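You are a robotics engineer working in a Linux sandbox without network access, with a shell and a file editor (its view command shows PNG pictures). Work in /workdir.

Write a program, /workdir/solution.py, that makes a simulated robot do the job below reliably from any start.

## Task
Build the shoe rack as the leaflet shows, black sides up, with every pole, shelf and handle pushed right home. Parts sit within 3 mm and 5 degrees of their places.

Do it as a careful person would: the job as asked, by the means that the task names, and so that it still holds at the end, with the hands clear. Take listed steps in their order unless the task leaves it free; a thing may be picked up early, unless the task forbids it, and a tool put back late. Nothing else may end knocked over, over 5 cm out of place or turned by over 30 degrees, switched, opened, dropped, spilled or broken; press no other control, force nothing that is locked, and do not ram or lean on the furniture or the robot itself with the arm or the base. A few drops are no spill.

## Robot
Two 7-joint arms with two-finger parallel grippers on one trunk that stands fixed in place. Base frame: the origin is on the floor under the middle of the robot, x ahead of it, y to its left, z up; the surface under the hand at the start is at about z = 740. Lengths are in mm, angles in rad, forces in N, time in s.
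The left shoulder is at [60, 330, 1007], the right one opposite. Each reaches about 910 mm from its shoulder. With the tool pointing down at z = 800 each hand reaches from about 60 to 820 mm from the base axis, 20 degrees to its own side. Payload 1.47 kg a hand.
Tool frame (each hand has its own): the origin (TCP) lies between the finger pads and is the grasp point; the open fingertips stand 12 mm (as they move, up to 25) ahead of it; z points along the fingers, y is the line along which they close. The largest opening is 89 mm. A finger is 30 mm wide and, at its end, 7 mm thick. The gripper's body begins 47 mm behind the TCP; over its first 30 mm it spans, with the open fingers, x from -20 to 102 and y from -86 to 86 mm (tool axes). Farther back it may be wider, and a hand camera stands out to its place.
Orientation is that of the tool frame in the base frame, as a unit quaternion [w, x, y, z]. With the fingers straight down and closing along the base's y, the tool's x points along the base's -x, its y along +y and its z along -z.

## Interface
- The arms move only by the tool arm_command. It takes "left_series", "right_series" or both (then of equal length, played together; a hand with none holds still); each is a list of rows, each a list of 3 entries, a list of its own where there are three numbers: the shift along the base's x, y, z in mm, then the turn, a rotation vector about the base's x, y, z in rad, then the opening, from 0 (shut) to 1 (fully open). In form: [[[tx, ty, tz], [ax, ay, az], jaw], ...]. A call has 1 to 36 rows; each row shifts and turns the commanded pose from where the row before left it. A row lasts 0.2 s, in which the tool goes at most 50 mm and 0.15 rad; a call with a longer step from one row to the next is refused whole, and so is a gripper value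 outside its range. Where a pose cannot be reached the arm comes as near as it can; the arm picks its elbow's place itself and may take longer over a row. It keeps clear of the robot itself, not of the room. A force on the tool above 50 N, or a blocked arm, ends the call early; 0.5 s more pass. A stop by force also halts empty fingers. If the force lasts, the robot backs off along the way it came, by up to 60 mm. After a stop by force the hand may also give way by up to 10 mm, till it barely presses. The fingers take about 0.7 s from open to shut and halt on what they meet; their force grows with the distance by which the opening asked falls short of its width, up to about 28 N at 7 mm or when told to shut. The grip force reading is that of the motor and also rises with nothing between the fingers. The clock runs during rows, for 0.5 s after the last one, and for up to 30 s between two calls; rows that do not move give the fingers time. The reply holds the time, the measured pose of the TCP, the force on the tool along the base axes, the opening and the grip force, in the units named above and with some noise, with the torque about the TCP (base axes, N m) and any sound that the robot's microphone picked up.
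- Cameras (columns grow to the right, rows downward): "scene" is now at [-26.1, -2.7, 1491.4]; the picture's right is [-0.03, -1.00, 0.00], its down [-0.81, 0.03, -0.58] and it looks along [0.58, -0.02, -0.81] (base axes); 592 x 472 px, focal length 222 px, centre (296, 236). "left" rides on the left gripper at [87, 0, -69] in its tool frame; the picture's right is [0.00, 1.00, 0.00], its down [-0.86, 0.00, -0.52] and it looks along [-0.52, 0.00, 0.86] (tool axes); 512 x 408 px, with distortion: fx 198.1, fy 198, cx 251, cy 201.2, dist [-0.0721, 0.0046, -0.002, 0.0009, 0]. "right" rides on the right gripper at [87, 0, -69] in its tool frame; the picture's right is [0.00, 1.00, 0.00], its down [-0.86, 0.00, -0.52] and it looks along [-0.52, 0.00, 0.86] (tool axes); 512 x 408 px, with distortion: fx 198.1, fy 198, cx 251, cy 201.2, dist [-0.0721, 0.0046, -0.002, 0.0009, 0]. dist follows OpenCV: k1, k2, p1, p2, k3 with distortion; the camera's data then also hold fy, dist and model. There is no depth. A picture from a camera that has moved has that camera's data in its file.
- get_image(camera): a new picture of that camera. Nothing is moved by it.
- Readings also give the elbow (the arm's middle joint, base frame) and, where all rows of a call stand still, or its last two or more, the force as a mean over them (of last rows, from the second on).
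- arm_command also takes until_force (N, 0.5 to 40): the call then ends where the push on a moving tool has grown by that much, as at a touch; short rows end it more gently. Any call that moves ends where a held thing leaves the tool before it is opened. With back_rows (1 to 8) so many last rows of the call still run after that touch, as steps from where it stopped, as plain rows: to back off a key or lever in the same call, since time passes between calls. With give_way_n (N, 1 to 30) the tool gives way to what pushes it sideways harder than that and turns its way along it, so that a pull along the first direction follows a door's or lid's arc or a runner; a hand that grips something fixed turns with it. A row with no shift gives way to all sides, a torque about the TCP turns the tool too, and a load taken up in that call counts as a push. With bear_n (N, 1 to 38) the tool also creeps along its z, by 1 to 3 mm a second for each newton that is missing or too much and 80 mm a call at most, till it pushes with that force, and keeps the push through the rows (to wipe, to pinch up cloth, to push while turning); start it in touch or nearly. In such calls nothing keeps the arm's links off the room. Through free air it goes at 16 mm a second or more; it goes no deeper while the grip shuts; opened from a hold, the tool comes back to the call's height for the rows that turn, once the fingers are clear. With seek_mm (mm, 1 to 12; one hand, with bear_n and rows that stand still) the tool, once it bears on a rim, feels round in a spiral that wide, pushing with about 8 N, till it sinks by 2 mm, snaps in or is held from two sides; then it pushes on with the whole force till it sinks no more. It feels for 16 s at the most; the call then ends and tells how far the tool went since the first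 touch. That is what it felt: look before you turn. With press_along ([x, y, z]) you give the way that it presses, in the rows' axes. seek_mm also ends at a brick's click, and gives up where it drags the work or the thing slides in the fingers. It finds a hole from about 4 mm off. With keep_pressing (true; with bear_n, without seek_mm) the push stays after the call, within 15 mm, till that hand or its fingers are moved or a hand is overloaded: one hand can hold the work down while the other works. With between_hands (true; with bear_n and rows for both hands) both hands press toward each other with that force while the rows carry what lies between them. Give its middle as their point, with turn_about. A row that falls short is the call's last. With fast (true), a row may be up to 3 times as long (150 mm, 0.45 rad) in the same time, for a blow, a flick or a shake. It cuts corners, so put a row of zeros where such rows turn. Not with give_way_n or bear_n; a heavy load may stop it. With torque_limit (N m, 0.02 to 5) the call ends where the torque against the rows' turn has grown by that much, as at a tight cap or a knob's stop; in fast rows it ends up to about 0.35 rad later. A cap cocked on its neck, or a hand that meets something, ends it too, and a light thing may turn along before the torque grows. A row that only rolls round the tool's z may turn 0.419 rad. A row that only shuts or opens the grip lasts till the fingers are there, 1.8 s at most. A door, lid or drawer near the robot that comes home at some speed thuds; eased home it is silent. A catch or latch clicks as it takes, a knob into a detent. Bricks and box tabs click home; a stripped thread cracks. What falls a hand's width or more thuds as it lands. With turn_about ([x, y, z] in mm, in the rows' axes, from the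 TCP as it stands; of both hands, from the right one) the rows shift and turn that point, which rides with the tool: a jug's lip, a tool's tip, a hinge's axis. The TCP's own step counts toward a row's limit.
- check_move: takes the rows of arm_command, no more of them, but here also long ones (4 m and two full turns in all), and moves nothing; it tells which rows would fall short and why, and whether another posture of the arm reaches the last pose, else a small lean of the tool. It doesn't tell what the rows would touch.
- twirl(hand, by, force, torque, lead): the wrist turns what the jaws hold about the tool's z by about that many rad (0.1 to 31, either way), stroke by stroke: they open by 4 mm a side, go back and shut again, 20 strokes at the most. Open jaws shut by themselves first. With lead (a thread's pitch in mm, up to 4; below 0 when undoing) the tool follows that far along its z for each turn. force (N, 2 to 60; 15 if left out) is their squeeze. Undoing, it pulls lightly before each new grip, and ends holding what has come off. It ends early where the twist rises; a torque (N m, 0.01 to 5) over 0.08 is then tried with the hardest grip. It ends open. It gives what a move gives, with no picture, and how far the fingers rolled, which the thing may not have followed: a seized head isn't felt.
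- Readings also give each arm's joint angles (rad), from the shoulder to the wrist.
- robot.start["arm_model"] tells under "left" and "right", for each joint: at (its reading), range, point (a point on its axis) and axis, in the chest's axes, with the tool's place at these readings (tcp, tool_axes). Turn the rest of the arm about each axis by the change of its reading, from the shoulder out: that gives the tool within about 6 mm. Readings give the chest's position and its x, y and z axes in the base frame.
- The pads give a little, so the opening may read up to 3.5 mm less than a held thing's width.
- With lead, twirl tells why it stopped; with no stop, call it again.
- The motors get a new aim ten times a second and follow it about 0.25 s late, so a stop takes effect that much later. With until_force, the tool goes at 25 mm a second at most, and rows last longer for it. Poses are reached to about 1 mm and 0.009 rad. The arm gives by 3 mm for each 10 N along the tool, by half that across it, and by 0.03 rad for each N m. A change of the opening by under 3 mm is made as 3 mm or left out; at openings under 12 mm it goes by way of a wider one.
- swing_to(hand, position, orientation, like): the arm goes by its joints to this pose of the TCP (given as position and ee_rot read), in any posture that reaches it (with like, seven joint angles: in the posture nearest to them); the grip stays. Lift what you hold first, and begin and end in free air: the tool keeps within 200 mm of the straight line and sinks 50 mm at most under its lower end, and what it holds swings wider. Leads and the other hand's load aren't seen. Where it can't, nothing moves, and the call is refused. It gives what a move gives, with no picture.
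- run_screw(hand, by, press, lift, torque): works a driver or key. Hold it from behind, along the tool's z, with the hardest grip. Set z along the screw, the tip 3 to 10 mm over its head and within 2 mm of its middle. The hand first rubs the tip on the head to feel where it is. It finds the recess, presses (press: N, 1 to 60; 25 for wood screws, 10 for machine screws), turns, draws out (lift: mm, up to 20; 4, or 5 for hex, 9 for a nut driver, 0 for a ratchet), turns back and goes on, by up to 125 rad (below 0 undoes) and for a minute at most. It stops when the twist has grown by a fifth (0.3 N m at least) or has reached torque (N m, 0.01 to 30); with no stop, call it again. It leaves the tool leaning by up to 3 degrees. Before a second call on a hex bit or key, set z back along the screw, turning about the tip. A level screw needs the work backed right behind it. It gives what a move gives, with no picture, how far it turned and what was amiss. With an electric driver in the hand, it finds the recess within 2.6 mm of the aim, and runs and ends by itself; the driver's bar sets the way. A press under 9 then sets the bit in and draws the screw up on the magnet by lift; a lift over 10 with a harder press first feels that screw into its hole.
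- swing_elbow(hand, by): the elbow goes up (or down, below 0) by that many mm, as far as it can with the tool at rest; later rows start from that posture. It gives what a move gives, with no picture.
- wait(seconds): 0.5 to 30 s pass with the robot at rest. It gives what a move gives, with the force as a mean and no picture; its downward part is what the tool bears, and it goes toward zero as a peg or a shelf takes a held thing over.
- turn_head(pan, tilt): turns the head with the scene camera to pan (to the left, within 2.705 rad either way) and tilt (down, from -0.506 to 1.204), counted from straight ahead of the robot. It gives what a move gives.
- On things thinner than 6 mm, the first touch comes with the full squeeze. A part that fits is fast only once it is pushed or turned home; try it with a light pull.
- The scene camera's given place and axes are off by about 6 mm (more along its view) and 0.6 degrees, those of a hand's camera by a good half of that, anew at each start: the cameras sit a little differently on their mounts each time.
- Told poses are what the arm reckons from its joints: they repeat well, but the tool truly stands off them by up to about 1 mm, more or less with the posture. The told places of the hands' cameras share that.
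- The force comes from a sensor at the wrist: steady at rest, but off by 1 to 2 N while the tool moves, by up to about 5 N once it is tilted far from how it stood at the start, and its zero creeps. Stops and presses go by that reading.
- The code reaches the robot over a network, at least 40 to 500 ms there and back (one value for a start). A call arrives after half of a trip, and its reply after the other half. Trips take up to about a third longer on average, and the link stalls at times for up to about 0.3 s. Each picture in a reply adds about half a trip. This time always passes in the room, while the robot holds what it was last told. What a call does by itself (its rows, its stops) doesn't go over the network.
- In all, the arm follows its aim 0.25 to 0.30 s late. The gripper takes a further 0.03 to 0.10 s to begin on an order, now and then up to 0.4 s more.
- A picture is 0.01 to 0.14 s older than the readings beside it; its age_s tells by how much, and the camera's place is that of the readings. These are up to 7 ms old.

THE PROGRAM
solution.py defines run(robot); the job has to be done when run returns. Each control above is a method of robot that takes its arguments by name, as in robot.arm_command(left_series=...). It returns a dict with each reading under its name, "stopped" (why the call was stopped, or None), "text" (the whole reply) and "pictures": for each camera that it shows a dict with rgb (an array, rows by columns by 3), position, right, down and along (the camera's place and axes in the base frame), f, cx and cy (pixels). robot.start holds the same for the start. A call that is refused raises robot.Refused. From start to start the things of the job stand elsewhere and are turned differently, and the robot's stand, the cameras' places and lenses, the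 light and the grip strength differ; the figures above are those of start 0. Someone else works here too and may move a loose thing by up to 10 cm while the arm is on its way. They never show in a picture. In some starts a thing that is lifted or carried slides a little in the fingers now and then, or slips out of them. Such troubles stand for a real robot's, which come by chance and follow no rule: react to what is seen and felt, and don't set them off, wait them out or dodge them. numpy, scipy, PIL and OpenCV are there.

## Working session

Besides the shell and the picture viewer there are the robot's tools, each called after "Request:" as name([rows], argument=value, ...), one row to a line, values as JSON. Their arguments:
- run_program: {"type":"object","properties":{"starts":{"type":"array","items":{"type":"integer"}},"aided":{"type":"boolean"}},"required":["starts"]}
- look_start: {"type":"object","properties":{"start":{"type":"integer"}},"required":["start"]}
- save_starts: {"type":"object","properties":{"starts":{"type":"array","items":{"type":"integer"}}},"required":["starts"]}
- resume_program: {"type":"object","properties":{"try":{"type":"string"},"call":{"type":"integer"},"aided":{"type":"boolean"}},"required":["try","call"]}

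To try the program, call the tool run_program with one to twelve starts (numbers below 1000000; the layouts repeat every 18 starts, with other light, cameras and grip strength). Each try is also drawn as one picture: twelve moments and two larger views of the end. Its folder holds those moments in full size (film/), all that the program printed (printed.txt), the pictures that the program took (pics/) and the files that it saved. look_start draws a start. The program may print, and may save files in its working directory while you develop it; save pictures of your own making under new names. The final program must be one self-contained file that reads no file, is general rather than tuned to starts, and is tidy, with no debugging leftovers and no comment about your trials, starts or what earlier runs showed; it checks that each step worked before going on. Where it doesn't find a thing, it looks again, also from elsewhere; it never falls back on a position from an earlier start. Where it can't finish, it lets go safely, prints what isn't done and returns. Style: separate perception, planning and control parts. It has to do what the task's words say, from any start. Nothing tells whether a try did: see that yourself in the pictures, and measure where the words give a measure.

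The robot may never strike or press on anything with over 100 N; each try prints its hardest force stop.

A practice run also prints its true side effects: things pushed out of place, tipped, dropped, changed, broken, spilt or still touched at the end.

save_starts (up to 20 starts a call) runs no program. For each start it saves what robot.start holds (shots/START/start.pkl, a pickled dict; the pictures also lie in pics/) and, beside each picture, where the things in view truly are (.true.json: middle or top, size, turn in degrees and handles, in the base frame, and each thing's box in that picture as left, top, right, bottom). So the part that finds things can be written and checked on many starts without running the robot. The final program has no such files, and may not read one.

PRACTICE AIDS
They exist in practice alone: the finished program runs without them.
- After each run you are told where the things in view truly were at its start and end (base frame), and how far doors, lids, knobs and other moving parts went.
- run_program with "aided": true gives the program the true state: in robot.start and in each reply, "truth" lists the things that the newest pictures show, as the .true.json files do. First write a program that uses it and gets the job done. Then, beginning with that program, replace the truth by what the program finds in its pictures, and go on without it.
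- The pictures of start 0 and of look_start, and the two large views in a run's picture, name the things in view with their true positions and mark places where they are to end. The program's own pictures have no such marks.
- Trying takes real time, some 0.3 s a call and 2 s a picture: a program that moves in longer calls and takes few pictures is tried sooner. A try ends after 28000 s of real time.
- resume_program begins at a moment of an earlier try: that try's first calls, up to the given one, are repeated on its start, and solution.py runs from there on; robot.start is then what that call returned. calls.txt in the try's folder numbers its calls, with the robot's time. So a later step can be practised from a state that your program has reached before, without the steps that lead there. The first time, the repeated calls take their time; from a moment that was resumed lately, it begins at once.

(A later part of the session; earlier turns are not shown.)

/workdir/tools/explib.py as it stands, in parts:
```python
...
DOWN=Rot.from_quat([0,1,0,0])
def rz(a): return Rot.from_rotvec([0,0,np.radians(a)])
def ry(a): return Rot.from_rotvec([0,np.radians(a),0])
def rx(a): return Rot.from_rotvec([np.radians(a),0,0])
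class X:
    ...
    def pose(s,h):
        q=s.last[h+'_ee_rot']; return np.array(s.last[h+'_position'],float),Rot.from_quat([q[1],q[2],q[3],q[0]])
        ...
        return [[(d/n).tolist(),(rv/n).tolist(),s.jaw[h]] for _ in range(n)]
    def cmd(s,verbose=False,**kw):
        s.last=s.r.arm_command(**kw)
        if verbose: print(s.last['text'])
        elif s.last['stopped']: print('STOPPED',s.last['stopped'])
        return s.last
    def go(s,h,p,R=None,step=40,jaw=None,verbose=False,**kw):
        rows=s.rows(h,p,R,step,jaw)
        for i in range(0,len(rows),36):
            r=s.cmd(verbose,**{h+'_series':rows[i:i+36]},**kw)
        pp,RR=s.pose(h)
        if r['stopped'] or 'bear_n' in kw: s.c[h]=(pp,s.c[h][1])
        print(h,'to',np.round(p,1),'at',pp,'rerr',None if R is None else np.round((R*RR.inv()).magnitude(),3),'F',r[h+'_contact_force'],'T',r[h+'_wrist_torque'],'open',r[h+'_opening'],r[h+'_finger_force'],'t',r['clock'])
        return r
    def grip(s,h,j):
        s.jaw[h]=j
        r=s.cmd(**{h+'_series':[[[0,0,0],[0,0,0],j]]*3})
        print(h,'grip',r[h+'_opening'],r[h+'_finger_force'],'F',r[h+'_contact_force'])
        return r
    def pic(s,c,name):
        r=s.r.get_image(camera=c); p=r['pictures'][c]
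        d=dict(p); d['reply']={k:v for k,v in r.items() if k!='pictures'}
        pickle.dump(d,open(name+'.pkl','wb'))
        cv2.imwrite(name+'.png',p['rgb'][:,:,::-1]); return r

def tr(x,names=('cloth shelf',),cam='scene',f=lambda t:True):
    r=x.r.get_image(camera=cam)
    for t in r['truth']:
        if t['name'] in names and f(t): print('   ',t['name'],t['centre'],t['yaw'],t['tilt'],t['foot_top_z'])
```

View /workdir/tmp/a.png

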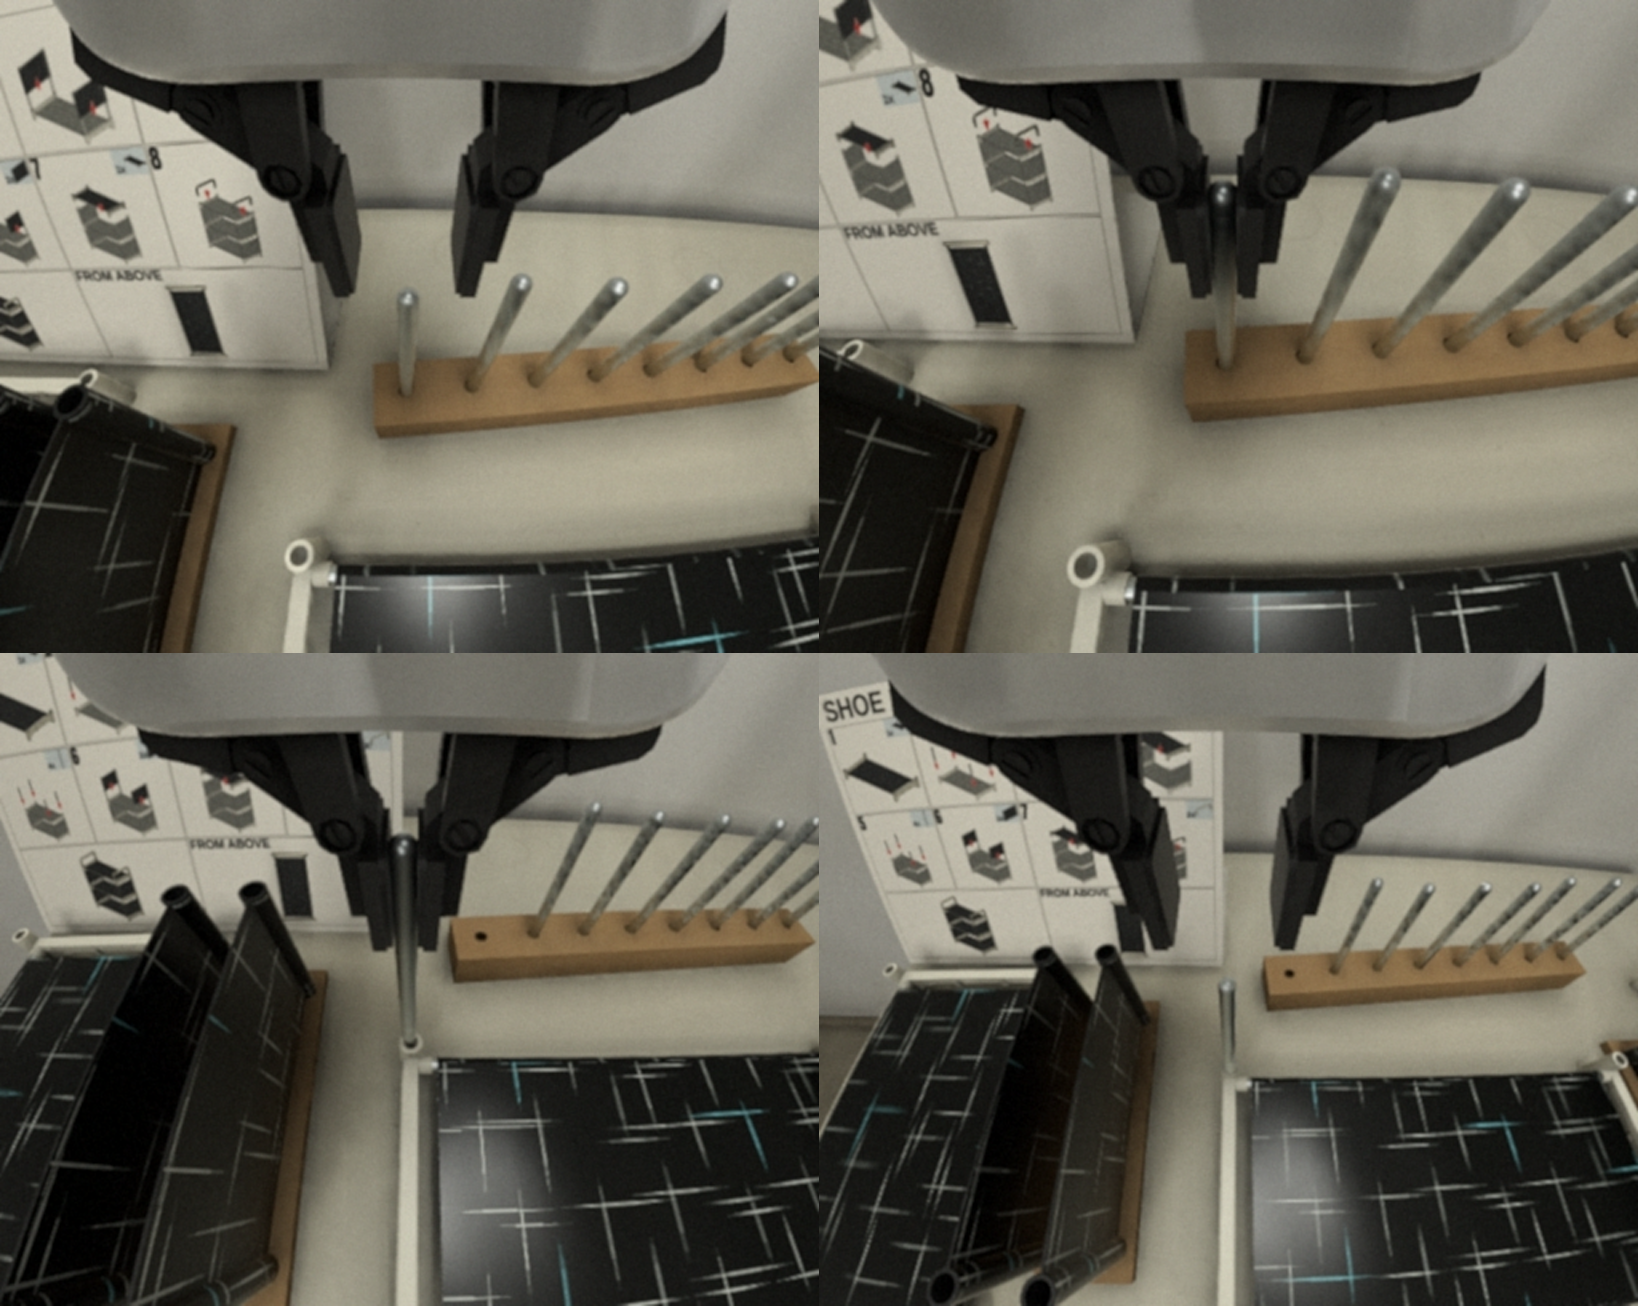

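```bash
cd /workdir; python3 - <<'E'
s=open('tools/explib.py').read()
s=s.replace("        if r['stopped'] or 'bear_n' in kw: s.c[h]=(pp,s.c[h][1])\n","""        if r['stopped'] or 'bear_n' in kw: s.c[h]=(pp,s.c[h][1])
        elif np.linalg.norm(pp-p)>3 and np.linalg.norm(r[h+'_contact_force'])<3 and retry:
            print('SHORT',pp,p); s.c[h]=s.pose(h); return s.go(h,p,R,step,retry=retry-1)
""").replace("verbose=False,**kw):\n        rows","verbose=False,retry=2,**kw):\n        rows")
s=s.replace("        elif s.last['stopped']: print('STOPPED',s.last['stopped'])\n","""        else: s.extra()
""")
s=s.replace("    def go(s,","""    def extra(s):
        for l in s.last['text'].split('\\n'):
            if not l.startswith(('clock','left_','right_','chest','head pan','left joints allow','right joints allow')): print('  >>',l)
    def bear(s,h,n,rows=3,**kw):
        r=s.cmd(**{h+'_series':[[[0,0,0],[0,0,0],s.jaw[h]]]*rows},bear_n=n,**kw)
        pp,RR=s.pose(h)
        print(h,'bear',n,'at',pp,'rerr',np.round((RR*s.c[h][1].inv()).as_rotvec(),3),'F',r[h+'_contact_force'],'T',r[h+'_wrist_torque'],'open',r[h+'_opening'],'t',r['clock'])
        s.c[h]=(pp,s.c[h][1]); return r
    def go(s,""")
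open('tools/explib.py','w').write(s)
E
cat tools/explib.py > solution.py; cat >> solution.py <<'E'
def run(robot):
    x=X(robot)
    x.go('right',[300,-500,1100],DOWN)
    near=lambda t:t['centre'][0]<640 and t['centre'][0]>300 and abs(t['centre'][1])<300
    for k,(px,py,sx,sy,gz) in enumerate([(667,102,562.5,166.5,890),(674,52,359.5,166.5+2.5,868)]):
        x.go('left',[px,py,1050],DOWN,jaw=0.4)
        x.go('left',[px,py,940],DOWN)
        x.go('left',[px,py,gz],DOWN,step=10)
        x.grip('left',0); x.pic('left',f'c{k}')
        x.go('left',[px,py,1000],DOWN,step=20)
        x.go('left',[sx,sy,1000],DOWN)
        x.go('left',[sx,sy,gz+46],DOWN); x.pic('left',f'e{k}')
        tr(x,('steel pole','cloth shelf'),'left',near)
        x.go('left',[sx,sy,gz+20],DOWN,step=3,until_force=4)
        tr(x,('steel pole','cloth shelf'),'left',near)
        for n in (10,19,19,25,30,35):
            x.bear('left',n,rows=5)
            tr(x,('steel pole',),'left',near)
        x.pic('left',f'f{k}')
        x.grip('left',0.4)
        x.go('left',[sx,sy,1000],DOWN); x.pic('left',f'g{k}')
        tr(x,('steel pole','cloth shelf'),'left',near)
        x.grip('left',0)
        x.go('left',[sx,sy,962],DOWN)
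        x.go('left',[sx,sy,940],DOWN,step=3,until_force=4); x.pic('left',f'h{k}')
        for n in (20,36):
            x.bear('left',n,rows=5)
            tr(x,('steel pole',),'left',near)
        x.go('left',[sx,sy,1000],DOWN)
        tr(x,('steel pole','cloth shelf'),'left',near)
E
```

```text
(no output)
```

Request:
run_program(starts=[0], aided=true)

```text
start 0: the program ran to its end; ended at 85 s after 86 calls; force stops 0; side effects: none; picture: runs/008_start0/film.png
truly, at the start (base frame, mm): cloth shelf middle [461.0, -37.0, 763.0], turned -90.0 degrees; cloth shelf middle [470.0, 460.0, 763.0], turned 1.0 degrees; cloth shelf middle [473.0, -503.0, 763.0], turned -1.0 degrees; steel pole middle [667.0, 102.0, 825.0], turned -86.0 degrees; steel pole middle [674.0, 52.0, 825.0], turned -86.0 degrees; steel pole middle [675.0, 5.0, 825.0], turned -86.0 degrees; steel pole middle [679.0, -46.0, 825.0], turned -86.0 degrees; sleeved panel middle [525.0, 258.0, 812.0], turned -88.0 degrees; sleeved panel middle [470.0, -299.0, 812.0], turned -90.0 degrees; steel pole middle [683.0, -96.0, 825.0], turned -86.0 degrees; steel pole middle [689.0, -144.0, 825.0], turned -86.0 degrees; steel pole middle [694.0, -197.0, 825.0], turned -86.0 degrees; steel pole middle [698.0, -245.0, 825.0], turned -86.0 degrees; sleeved panel middle [524.0, 308.0, 812.0], turned -88.0 degrees; sleeved panel middle [470.0, -349.0, 812.0], turned -90.0 degrees; rack handle middle [279.0, 130.0, 748.0], turned -1.0 degrees
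truly, at the end (base frame, mm): cloth shelf middle [463.0, -35.0, 763.0], turned -91.0 degrees; cloth shelf middle [470.0, 460.0, 763.0], turned 1.0 degrees; cloth shelf middle [473.0, -503.0, 763.0], turned -1.0 degrees; steel pole middle [567.0, 166.0, 849.0], turned -86.0 degrees; steel pole middle [364.0, 169.0, 849.0], turned -86.0 degrees; steel pole middle [675.0, -1.0, 825.0], turned -86.0 degrees; steel pole middle [679.0, -47.0, 825.0], turned -86.0 degrees; sleeved panel middle [525.0, 258.0, 812.0], turned -88.0 degrees; sleeved panel middle [470.0, -299.0, 812.0], turned -90.0 degrees; steel pole middle [683.0, -97.0, 825.0], turned -86.0 degrees; steel pole middle [690.0, -145.0, 825.0], turned -85.0 degrees; steel pole middle [695.0, -199.0, 825.0], turned -86.0 degrees; steel pole middle [698.0, -246.0, 825.0], turned -86.0 degrees; sleeved panel middle [524.0, 308.0, 812.0], turned -88.0 degrees; sleeved panel middle [470.0, -349.0, 812.0], turned -90.0 degrees; rack handle middle [279.0, 130.0, 748.0], turned -1.0 degrees
.0] -86.0 0 [770.0, 928.0]
    steel pole [364.0, 168.0, 855.0] -86.0 4 [776.0, 934.0]
left bear 25 at [364.7 167.8 893. ] rerr [ 0.004 -0.016  0.004] F [-0.6, 3.7, 22.2] T [0.43, 0.07, -0.02] open 10.1 t 67.4
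    steel pole [562.0, 168.0, 849.0] -86.0 0 [770.0, 928.0]
    steel pole [364.0, 168.0, 850.0] -86.0 4 [771.0, 929.0]
left bear 30 at [366.4 167.9 888. ] rerr [ 0.002 -0.024  0.004] F [0.5, 4.0, 24.9] T [0.39, -0.1, -0.02] open 10.1 t 69.1
    steel pole [562.0, 168.0, 849.0] -86.0 0 [770.0, 928.0]
    steel pole [365.0, 168.0, 849.0] -86.0 5 [770.0, 929.0]
left bear 35 at [366.9 167.5 880.1] rerr [ 0.006 -0.02   0.004] F [-1.9, 6.7, 32.8] T [0.55, 0.19, -0.04] open 10.1 t 70.8
    steel pole [562.0, 168.0, 849.0] -86.0 0 [770.0, 928.0]
    steel pole [365.0, 167.0, 849.0] -86.0 6 [770.0, 928.0]
left grip 35.5 0.1 F [-1.4, 0.5, 3.0]
SHORT [353.1 170.6 982. ] [359.5, 169.0, 1000]
left to [ 359.5  169.  1000. ] at [359.5 169.7 998.7] rerr 0.009 F [-0.2, 0.2, -0.1] T [-0.02, -0.02, 0.0] open 35.5 0.1 t 75.2
    cloth shelf [463.0, -36.0, 763.0] -91.0 0 [740.0, 786.0]
    steel pole [568.0, 165.0, 849.0] -86.0 0 [770.0, 928.0]
    steel pole [365.0, 168.0, 849.0] -86.0 0 [770.0, 928.0]
left grip 0.0 22.2 F [-0.2, 0.1, 0.3]
left to [359.5 169.  962. ] at [359.1 169.2 962.2] rerr 0.01 F [-0.1, 0.1, 0.7] T [0.0, -0.01, 0.0] open 0.0 22.9 t 77.9
  >> stopped in row 6 (left hand): the force on the tool changed by as much as was asked; the commanded pose now lies on the row's line, as far along as the tool got
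left to [359.5 169.  940. ] at [359.9 169.  952.5] rerr 0.01 F [-0.6, 0.2, 1.4] T [-0.01, -0.05, 0.0] open 0.0 22.7 t 79.7
left bear 20 at [363.3 167.2 951.7] rerr [-0.004 -0.014 -0.006] F [-0.4, 0.4, 19.1] T [-0.07, -0.14, 0.01] open 0.0 t 81.4
    steel pole [568.0, 165.0, 849.0] -86.0 0 [770.0, 928.0]
    steel pole [367.0, 167.0, 849.0] -86.0 2 [770.0, 928.0]
left bear 36 at [366.8 165.1 950.3] rerr [-0.014 -0.034 -0.006] F [0.1, -0.2, 35.5] T [-0.09, -0.26, 0.0] open 0.0 t 83.2
    steel pole [568.0, 165.0, 849.0] -86.0 0 [770.0, 928.0]
    steel pole [369.0, 166.0, 848.0] -86.0 4 [769.0, 928.0]
SHORT [352.  173.5 976.5] [359.5, 169.0, 1000]
left to [ 359.5  169.  1000. ] at [ 359.1  169.  1000.1] rerr 0.008 F [-0.4, 0.0, 0.3] T [-0.01, -0.05, 0.0] open 0.0 22.5 t 85.2
    cloth shelf [463.0, -35.0, 763.0] -91.0 0 [740.0, 786.0]
    steel pole [567.0, 166.0, 849.0] -86.0 0 [770.0, 928.0]
    steel pole [364.0, 169.0, 849.0] -86.0 0 [769.0, 928.0]
```

```bash
cd /workdir; R=runs/008_start0; cat $R/printed.txt | cut -c1-260
```

```text
right to [ 300 -500 1100] at [ 300.5 -499.9 1099.5] rerr 0.0 F [0.0, 0.1, 0.1] T [-0.01, 0.01, 0.0] open 88.9 0.0 t 3.0
left to [ 667  102 1050] at [ 667.1  102.4 1050. ] rerr 0.003 F [-0.2, -0.1, -0.4] T [0.03, -0.03, 0.0] open 35.5 0.1 t 5.2
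left to [667 102 940] at [667.9 102.3 941. ] rerr 0.005 F [-0.3, 0.2, 0.2] T [-0.04, -0.04, 0.0] open 35.5 0.1 t 7.2
left to [667 102 890] at [667.8 102.8 890.3] rerr 0.003 F [-0.3, 0.2, 0.2] T [-0.03, -0.03, 0.01] open 35.5 0.0 t 8.8
left grip 10.1 27.7 F [-0.1, 1.3, 0.5]
left to [ 667  102 1000] at [667.4 102.7 999.5] rerr 0.003 F [-0.2, 0.3, -0.2] T [-0.04, -0.02, -0.01] open 10.1 27.6 t 12.4
left to [ 562.5  166.5 1000. ] at [562.9 166.3 999.7] rerr 0.003 F [0.0, 0.2, -0.2] T [-0.03, 0.01, 0.0] open 10.1 27.8 t 13.8
left to [562.5 166.5 936. ] at [563.6 166.4 936.4] rerr 0.003 F [-0.2, 0.1, 0.1] T [-0.02, -0.02, 0.0] open 10.1 28.6 t 14.9
    cloth shelf [461.0, -37.0, 763.0] -90.0 0 [740.0, 786.0]
    steel pole [563.0, 166.0, 871.0] -86.0 1 [792.0, 950.0]
  >> stopped in row 7 (left hand): the force on the tool changed by as much as was asked; the commanded pose now lies on the row's line, as far along as the tool got
left to [562.5 166.5 910. ] at [563.8 166.2 923.3] rerr 0.005 F [0.1, 0.3, 0.2] T [-0.03, -0.05, 0.0] open 10.1 28.3 t 17.2
    cloth shelf [461.0, -36.0, 763.0] -91.0 0 [740.0, 786.0]
    steel pole [563.0, 165.0, 858.0] -86.0 1 [779.0, 937.0]
left bear 10 at [564.9 166.4 923.1] rerr [-0.004 -0.008  0.002] F [-0.5, 0.5, 9.3] T [-0.02, 0.06, 0.0] open 10.1 t 18.9
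    steel pole [564.0, 165.0, 857.0] -86.0 0 [778.0, 936.0]
left bear 19 at [567.5 165.7 921.8] rerr [-0.002 -0.014  0.004] F [-0.6, 1.2, 17.9] T [0.17, 0.12, -0.01] open 10.1 t 20.6
    steel pole [566.0, 165.0, 856.0] -86.0 1 [777.0, 936.0]
left bear 19 at [567.4 165.9 918.7] rerr [-0.004 -0.016  0.002] F [-0.5, 1.0, 17.3] T [0.1, 0.04, 0.0] open 10.1 t 22.3
    steel pole [566.0, 165.0, 853.0] -86.0 1 [774.0, 932.0]
left bear 25 at [568.7 165.8 914.4] rerr [-0.004 -0.02   0.002] F [-0.3, 1.5, 22.1] T [0.16, 0.02, 0.0] open 10.1 t 24.0
    steel pole [567.0, 165.0, 850.0] -86.0 2 [771.0, 929.0]
left bear 30 at [569.3 166.  906. ] rerr [-0.004 -0.024  0.002] F [-0.1, 1.9, 23.3] T [0.19, 0.02, 0.0] open 10.1 t 25.7
    steel pole [567.0, 165.0, 849.0] -86.0 2 [770.0, 928.0]
left bear 35 at [569.1 165.7 889.8] rerr [-0.002 -0.02   0.002] F [-0.6, 2.5, 23.5] T [0.15, 0.01, 0.0] open 10.1 t 27.4
    steel pole [567.0, 165.0, 848.0] -86.0 1 [769.0, 928.0]
left grip 35.5 0.0 F [0.2, 0.2, 0.1]
SHORT [555.6 167.3 981.8] [562.5, 166.5, 1000]
left to [ 562.5  166.5 1000. ] at [562.2 166.5 999.7] rerr 0.006 F [-0.2, 0.1, 0.0] T [-0.01, -0.02, -0.01] open 35.5 0.1 t 32.7
    cloth shelf [462.0, -36.0, 763.0] -91.0 0 [740.0, 786.0]
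    steel pole [565.0, 165.0, 848.0] -86.0 0 [769.0, 927.0]
left grip 0.0 22.0 F [-0.2, 0.3, 0.1]
left to [562.5 166.5 962. ] at [563.6 166.3 963.4] rerr 0.006 F [-0.3, 0.4, 0.8] T [-0.06, -0.04, 0.0] open 0.0 22.5 t 35.4
  >> stopped in row 7 (left hand): the force on the tool changed by as much as was asked; the commanded pose now lies on the row's line, as far along as the tool got
left to [562.5 166.5 940. ] at [563.5 166.3 951.4] rerr 0.006 F [-0.7, 0.3, 1.3] T [-0.04, -0.07, 0.0] open 0.0 22.9 t 37.3
left bear 20 at [567.  165.4 950.9] rerr [-0.008 -0.016  0.002] F [-1.1, 0.8, 19.8] T [-0.1, -0.08, 0.0] open 0.0 t 39.0
    steel pole [568.0, 164.0, 848.0] -86.0 2 [769.0, 928.0]
left bear 36 at [570.9 164.1 950.5] rerr [-0.016 -0.036  0.002] F [-0.7, 0.5, 35.5] T [-0.11, -0.15, -0.01] open 0.0 t 40.7
    steel pole [570.0, 164.0, 848.0] -86.0 4 [769.0, 928.0]
SHORT [554.1 169.3 971.5] [562.5, 166.5, 1000]
left to [ 562.5  166.5 1000. ] at [ 562.7  166.5 1001.2] rerr 0.007 F [-0.1, 0.4, 0.2] T [-0.05, -0.01, 0.0] open 0.0 22.7 t 42.8
    cloth shelf [461.0, -36.0, 763.0] -90.0 0 [740.0, 786.0]
    steel pole [564.0, 166.0, 849.0] -86.0 0 [769.0, 928.0]
  >> left hand out of reach, approached as far as the arm can: row 5 (row 5: the arm is stretched; short by 17.0 mm and 0.0 rad)
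SHORT [ 663.3   63.3 1045.8] [674, 52, 1050]
  >> left hand out of reach, approached as far as the arm can: row 1 (row 1: the arm is stretched; short by 15.0 mm and 0.0 rad)
SHORT [ 663.4   62.6 1045.2] [674, 52, 1050]
  >> left hand out of reach, approached as far as the arm can: row 1 (row 1: the arm is stretched; short by 16.0 mm and 0.0 rad)
left to [ 674   52 1050] at [ 663.4   62.6 1045.3] rerr 0.007 F [-0.2, 0.3, 0.2] T [-0.04, -0.03, 0.0] open 35.9 0.0 t 46.4
SHORT [663.3  61.9 935. ] [674, 52, 940]
left to [674  52 940] at [674.2  52.2 940.6] rerr 0.005 F [-0.3, 0.3, 0.6] T [-0.04, -0.04, 0.01] open 35.9 0.0 t 48.7
left to [674  52 868] at [673.6  52.8 868.2] rerr 0.004 F [-0.2, 0.2, 0.2] T [-0.02, -0.03, 0.0] open 35.9 0.1 t 50.9
left grip 10.1 28.0 F [-0.4, 0.2, 0.6]
left to [ 674   52 1000] at [ 673.8   52.3 1000. ] rerr 0.003 F [-0.4, 0.3, -0.2] T [-0.04, -0.07, 0.0] open 10.1 27.9 t 54.6
left to [ 359.5  169.  1000. ] at [ 359.9  169.2 1000.2] rerr 0.004 F [0.1, -0.1, 0.2] T [0.01, 0.01, 0.0] open 10.1 27.8 t 57.2
left to [359.5 169.  914. ] at [360.  169.4 914.7] rerr 0.004 F [0.1, 0.1, 0.3] T [-0.02, 0.02, 0.0] open 10.1 27.7 t 58.5
    cloth shelf [461.0, -36.0, 763.0] -90.0 0 [740.0, 786.0]
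    steel pole [564.0, 166.0, 849.0] -86.0 0 [769.0, 928.0]
    steel pole [360.0, 169.0, 871.0] -86.0 1 [792.0, 950.0]
  >> stopped in row 6 (left hand): the force on the tool changed by as much as was asked; the commanded pose now lies on the row's line, as far along as the tool got
left to [359.5 169.  888. ] at [359.4 169.5 901.5] rerr 0.002 F [-0.5, 0.2, -0.3] T [0.01, -0.04, -0.01] open 10.1 27.4 t 60.5
    cloth shelf [459.0, -34.0, 763.0] -90.0 0 [740.0, 787.0]
    steel pole [561.0, 168.0, 849.0] -86.0 0 [770.0, 928.0]
    steel pole [360.0, 169.0, 858.0] -86.0 1 [779.0, 937.0]
left bear 10 at [362.1 168.8 900.5] rerr [-0.002 -0.008  0.002] F [0.0, 0.5, 8.6] T [0.11, 0.06, 0.0] open 10.1 t 62.2
    steel pole [562.0, 168.0, 849.0] -86.0 0 [770.0, 928.0]
    steel pole [362.0, 168.0, 857.0] -86.0 2 [778.0, 936.0]
left bear 19 at [364.4 167.9 899.5] rerr [ 0.002 -0.014  0.002] F [-0.3, 2.9, 17.8] T [0.24, 0.04, -0.02] open 10.1 t 64.0
    steel pole [562.0, 168.0, 849.0] -86.0 0 [770.0, 928.0]
    steel pole [364.0, 168.0, 856.0] -86.0 4 [777.0, 936.0]
left bear 19 at [364.6 168.  898.3] rerr [ 0.002 -0.014  0.002] F [-0.4, 2.7, 17.3] T [0.3, 0.05, -0.01] open 10.1 t 65.7
    steel pole [562.0, 168.0, 849.0] -86.0 0 [770.0, 928.0]
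    steel pole [364.0, 168.0, 855.0] -86.0 4 [776.0, 934.0]
left bear 25 at [364.7 167.8 893. ] rerr [ 0.004 -0.016  0.004] F [-0.6, 3.7, 22.2] T [0.43, 0.07, -0.02] open 10.1 t 67.4
    steel pole [562.0, 168.0, 849.0] -86.0 0 [770.0, 928.0]
    steel pole [364.0, 168.0, 850.0] -86.0 4 [771.0, 929.0]
left bear 30 at [366.4 167.9 888. ] rerr [ 0.002 -0.024  0.004] F [0.5, 4.0, 24.9] T [0.39, -0.1, -0.02] open 10.1 t 69.1
    steel pole [562.0, 168.0, 849.0] -86.0 0 [770.0, 928.0]
    steel pole [365.0, 168.0, 849.0] -86.0 5 [770.0, 929.0]
left bear 35 at [366.9 167.5 880.1] rerr [ 0.006 -0.02   0.004] F [-1.9, 6.7, 32.8] T [0.55, 0.19, -0.04] open 10.1 t 70.8
    steel pole [562.0, 168.0, 849.0] -86.0 0 [770.0, 928.0]
    steel pole [365.0, 167.0, 849.0] -86.0 6 [770.0, 928.0]
left grip 35.5 0.1 F [-1.4, 0.5, 3.0]
SHORT [353.1 170.6 982. ] [359.5, 169.0, 1000]
left to [ 359.5  169.  1000. ] at [359.5 169.7 998.7] rerr 0.009 F [-0.2, 0.2, -0.1] T [-0.02, -0.02, 0.0] open 35.5 0.1 t 75.2
    cloth shelf [463.0, -36.0, 763.0] -91.0 0 [740.0, 786.0]
    steel pole [568.0, 165.0, 849.0] -86.0 0 [770.0, 928.0]
    steel pole [365.0, 168.0, 849.0] -86.0 0 [770.0, 928.0]
left grip 0.0 22.2 F [-0.2, 0.1, 0.3]
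left to [359.5 169.  962. ] at [359.1 169.2 962.2] rerr 0.01 F [-0.1, 0.1, 0.7] T [0.0, -0.01, 0.0] open 0.0 22.9 t 77.9
  >> stopped in row 6 (left hand): the force on the tool changed by as much as was asked; the commanded pose now lies on the row's line, as far along as the tool got
left to [359.5 169.  940. ] at [359.9 169.  952.5] rerr 0.01 F [-0.6, 0.2, 1.4] T [-0.01, -0.05, 0.0] open 0.0 22.7 t 79.7
left bear 20 at [363.3 167.2 951.7] rerr [-0.004 -0.014 -0.006] F [-0.4, 0.4, 19.1] T [-0.07, -0.14, 0.01] open 0.0 t 81.4
    steel pole [568.0, 165.0, 849.0] -86.0 0 [770.0, 928.0]
    steel pole [367.0, 167.0, 849.0] -86.0 2 [770.0, 928.0]
left bear 36 at [366.8 165.1 950.3] rerr [-0.014 -0.034 -0.006] F [0.1, -0.2, 35.5] T [-0.09, -0.26, 0.0] open 0.0 t 83.2
    steel pole [568.0, 165.0, 849.0] -86.0 0 [770.0, 928.0]
    steel pole [369.0, 166.0, 848.0] -86.0 4 [769.0, 928.0]
SHORT [352.  173.5 976.5] [359.5, 169.0, 1000]
left to [ 359.5  169.  1000. ] at [ 359.1  169.  1000.1] rerr 0.008 F [-0.4, 0.0, 0.3] T [-0.01, -0.05, 0.0] open 0.0 22.5 t 85.2
    cloth shelf [463.0, -35.0, 763.0] -91.0 0 [740.0, 786.0]
    steel pole [567.0, 166.0, 849.0] -86.0 0 [770.0, 928.0]
    steel pole [364.0, 169.0, 849.0] -86.0 0 [769.0, 928.0]
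```

```bash
cd /workdir; cat tools/explib.py > solution.py; cat >> solution.py <<'E'
def frame(z,xx):
    z=np.array(z,float); xx=np.array(xx,float); return Rot.from_matrix(np.array([xx,np.cross(z,xx),z]).T)
def run(robot):
    x=X(robot)
    x.go('left',[430,200,1200],DOWN)
    x.go('right',[380,-100,1000],DOWN)
    x.go('right',[380,30,950],frame([0,1,0],[-1,0,0]),jaw=0.3)
    x.go('left',[440,-50,1180],DOWN); x.pic('left','hand0'); print(x.last['right_joint angles'])
    x.go('right',[380,30,950],frame([0,1,0],[0,0,1])); x.pic('left','hand1'); print(x.last['right_joint angles'])
    x.grip('right',1.0); x.pic('left','hand2')
    x.go('left',[430,200,1200],DOWN)
    x.go('right',[380,-100,1050],frame([0,1,0],[-1,0,0]))
    x.go('right',[300,-400,1100],DOWN)
    # panel
    R=rz(2)*DOWN
    x.go('left',[525,258,960],R,jaw=0.3); x.pic('left','p0')
    x.go('left',[525,258,875],R,step=10); x.pic('left','p1')
    x.grip('left',0); x.pic('left','p2')
    for z in (895,925,975,1025):
        x.go('left',[525,258,z],R,step=10); x.pic('left','p%d'%z)
        tr(x,('sleeved panel',),'left',lambda t:t['centre'][1]>0)
    x.go('left',[470,100,1025],R); x.pic('left','p3')
    x.go('right',[400,-150,1000],rz(90)*DOWN); x.pic('right','p4')
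    x.go('right',[300,-400,1100],DOWN)
    x.go('left',[525,258,1025],R)
    x.go('left',[525,258,870],R,step=5,until_force=3)
    x.grip('left',0.3)
    x.go('left',[525,258,1000],R)
    x.grip('left',0)
    data=[]
    for p,R in (([300,270,770],DOWN),([620,-37+140,770],DOWN),([620,-37+140,770],ry(-20)*rz(60)*DOWN),([330,330,770],rx(-20)*rz(90)*DOWN)):
        x.go('left',[p[0],p[1],1000],R)
        x.go('left',[p[0],p[1],800],R)
        x.go('left',[p[0],p[1],750],R,step=5,until_force=3)
        data.append({k:v for k,v in x.last.items() if k not in('pictures','truth')})
        for i in range(6):
            r=x.go('left',x.c['left'][0]-[0,0,2.5],R,retry=0)
            data.append({k:v for k,v in x.last.items() if k not in('pictures','truth')})
            if r['left_contact_force'][2]>25: break
        data.append(None)
        x.go('left',[p[0],p[1],1000],R)
    pickle.dump((data,robot.start['arm_model']),open('stiff.pkl','wb'))
E
```

```text
(no output)
```

Request:
run_program(starts=[0], aided=true)

```text
start 0: the program ran to its end; ended at 107 s after 74 calls; force stops 1, the hardest at 50 N; side effects: none; picture: runs/009_start0/film.png
truly, at the start (base frame, mm): cloth shelf middle [461.0, -37.0, 763.0], turned -90.0 degrees; cloth shelf middle [470.0, 460.0, 763.0], turned 1.0 degrees; cloth shelf middle [473.0, -503.0, 763.0], turned -1.0 degrees; steel pole middle [667.0, 102.0, 825.0], turned -86.0 degrees; steel pole middle [674.0, 52.0, 825.0], turned -86.0 degrees; steel pole middle [675.0, 5.0, 825.0], turned -86.0 degrees; steel pole middle [679.0, -46.0, 825.0], turned -86.0 degrees; sleeved panel middle [525.0, 258.0, 812.0], turned -88.0 degrees; sleeved panel middle [470.0, -299.0, 812.0], turned -90.0 degrees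; steel pole middle [683.0, -96.0, 825.0], turned -86.0 degrees; steel pole middle [689.0, -144.0, 825.0], turned -86.0 degrees; steel pole middle [694.0, -197.0, 825.0], turned -86.0 degrees; steel pole middle [698.0, -245.0, 825.0], turned -86.0 degrees; sleeved panel middle [524.0, 308.0, 812.0], turned -88.0 degrees; sleeved panel middle [470.0, -349.0, 812.0], turned -90.0 degrees; rack handle middle [279.0, 130.0, 748.0], turned -1.0 degrees
truly, at the end (base frame, mm): cloth shelf middle [461.0, -37.0, 763.0], turned -90.0 degrees; cloth shelf middle [470.0, 460.0, 763.0], turned 1.0 degrees; cloth shelf middle [473.0, -503.0, 763.0], turned -1.0 degrees; steel pole middle [667.0, 101.0, 825.0], turned -86.0 degrees; steel pole middle [674.0, 52.0, 825.0], turned -86.0 degrees; steel pole middle [675.0, 5.0, 825.0], turned -86.0 degrees; steel pole middle [679.0, -46.0, 825.0], turned -86.0 degrees; sleeved panel middle [525.0, 257.0, 812.0], turned -88.0 degrees; sleeved panel middle [471.0, -299.0, 812.0], turned -90.0 degrees; steel pole middle [683.0, -96.0, 825.0], turned -86.0 degrees; steel pole middle [689.0, -144.0, 825.0], turned -86.0 degrees; steel pole middle [694.0, -197.0, 825.0], turned -86.0 degrees; steel pole middle [698.0, -245.0, 825.0], turned -86.0 degrees; sleeved panel middle [524.0, 308.0, 812.0], turned -88.0 degrees; sleeved panel middle [472.0, -349.0, 812.0], turned -90.0 degrees; rack handle middle [279.0, 130.0, 748.0], turned -1.0 degrees
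ies on the row's line, as far along as the tool got
left to [620 103 750] at [620.4 102.9 767.2] rerr 0.059 F [-0.2, -0.1, 0.9] T [-0.01, -0.03, 0.0] open 0.0 22.5 t 88.4
  >> stops so far: 2, the hardest at 50 N
left to [620.4 102.9 764.7] at [620.4 102.9 767.1] rerr 0.058 F [-1.8, 0.8, 4.0] T [-0.04, 0.0, -0.02] open 0.0 22.2 t 89.2
  >> stops so far: 2, the hardest at 50 N
left to [620.4 102.9 762.2] at [620.4 102.9 767. ] rerr 0.058 F [-4.3, 2.0, 9.2] T [-0.06, 0.1, -0.05] open 0.0 23.1 t 90.0
  >> stops so far: 2, the hardest at 50 N
left to [620.4 102.9 759.7] at [620.4 102.9 766.9] rerr 0.058 F [-5.9, 2.7, 12.6] T [-0.05, 0.16, -0.05] open 0.0 22.3 t 90.8
  >> stops so far: 2, the hardest at 50 N
left to [620.4 102.9 757.2] at [620.4 103.  766.8] rerr 0.055 F [-8.3, 4.0, 17.5] T [-0.06, 0.25, -0.08] open 0.0 22.7 t 91.6
  >> stops so far: 2, the hardest at 50 N
left to [620.4 102.9 754.7] at [620.4 103.  766.8] rerr 0.055 F [-10.5, 5.1, 21.1] T [-0.11, 0.27, -0.11] open 0.0 22.1 t 92.4
  >> stops so far: 2, the hardest at 50 N
left to [620.4 102.9 752.2] at [620.4 103.  766.7] rerr 0.055 F [-12.8, 6.1, 25.6] T [-0.09, 0.36, -0.12] open 0.0 22.8 t 93.2
  >> stops so far: 2, the hardest at 50 N
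left to [ 620  103 1000] at [ 618.8  102.5 1000.3] rerr 0.064 F [-0.7, 0.5, 0.4] T [-0.07, -0.06, -0.04] open 0.0 22.7 t 95.4
  >> stops so far: 2, the hardest at 50 N
left to [ 330  330 1000] at [ 330.   329.5 1000.3] rerr 0.058 F [-0.1, 0.4, 0.5] T [-0.05, -0.02, 0.0] open 0.0 22.7 t 98.8
  >> stops so far: 2, the hardest at 50 N
left to [330 330 800] at [329.3 329.7 799.9] rerr 0.057 F [-0.2, 0.4, 0.6] T [-0.02, -0.02, 0.0] open 0.0 22.7 t 101.2
  >> stops so far: 2, the hardest at 50 N
  >> stopped in row 9 (left hand): the force on the tool changed by as much as was asked; the commanded pose now lies on the row's line, as far along as the tool got
left to [330 330 750] at [329.7 330.1 767.7] rerr 0.058 F [0.1, -0.3, 2.3] T [-0.01, -0.03, 0.02] open 0.0 22.8 t 103.5
  >> stops so far: 2, the hardest at 50 N
left to [329.7 330.1 765.2] at [329.6 330.1 767.6] rerr 0.057 F [-1.3, -0.7, 8.6] T [0.07, 0.05, 0.04] open 0.0 22.8 t 104.3
  >> stops so far: 2, the hardest at 50 N
left to [329.7 330.1 762.7] at [329.8 330.  767.5] rerr 0.057 F [-10.7, -0.9, 28.0] T [0.19, 0.29, 0.05] open 0.0 22.3 t 105.2
  >> stops so far: 2, the hardest at 50 N
left to [ 330  330 1000] at [329.3 329.9 999.4] rerr 0.057 F [-0.3, 0.3, 0.7] T [-0.02, -0.05, 0.0] open 0.0 22.6 t 107.1
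```

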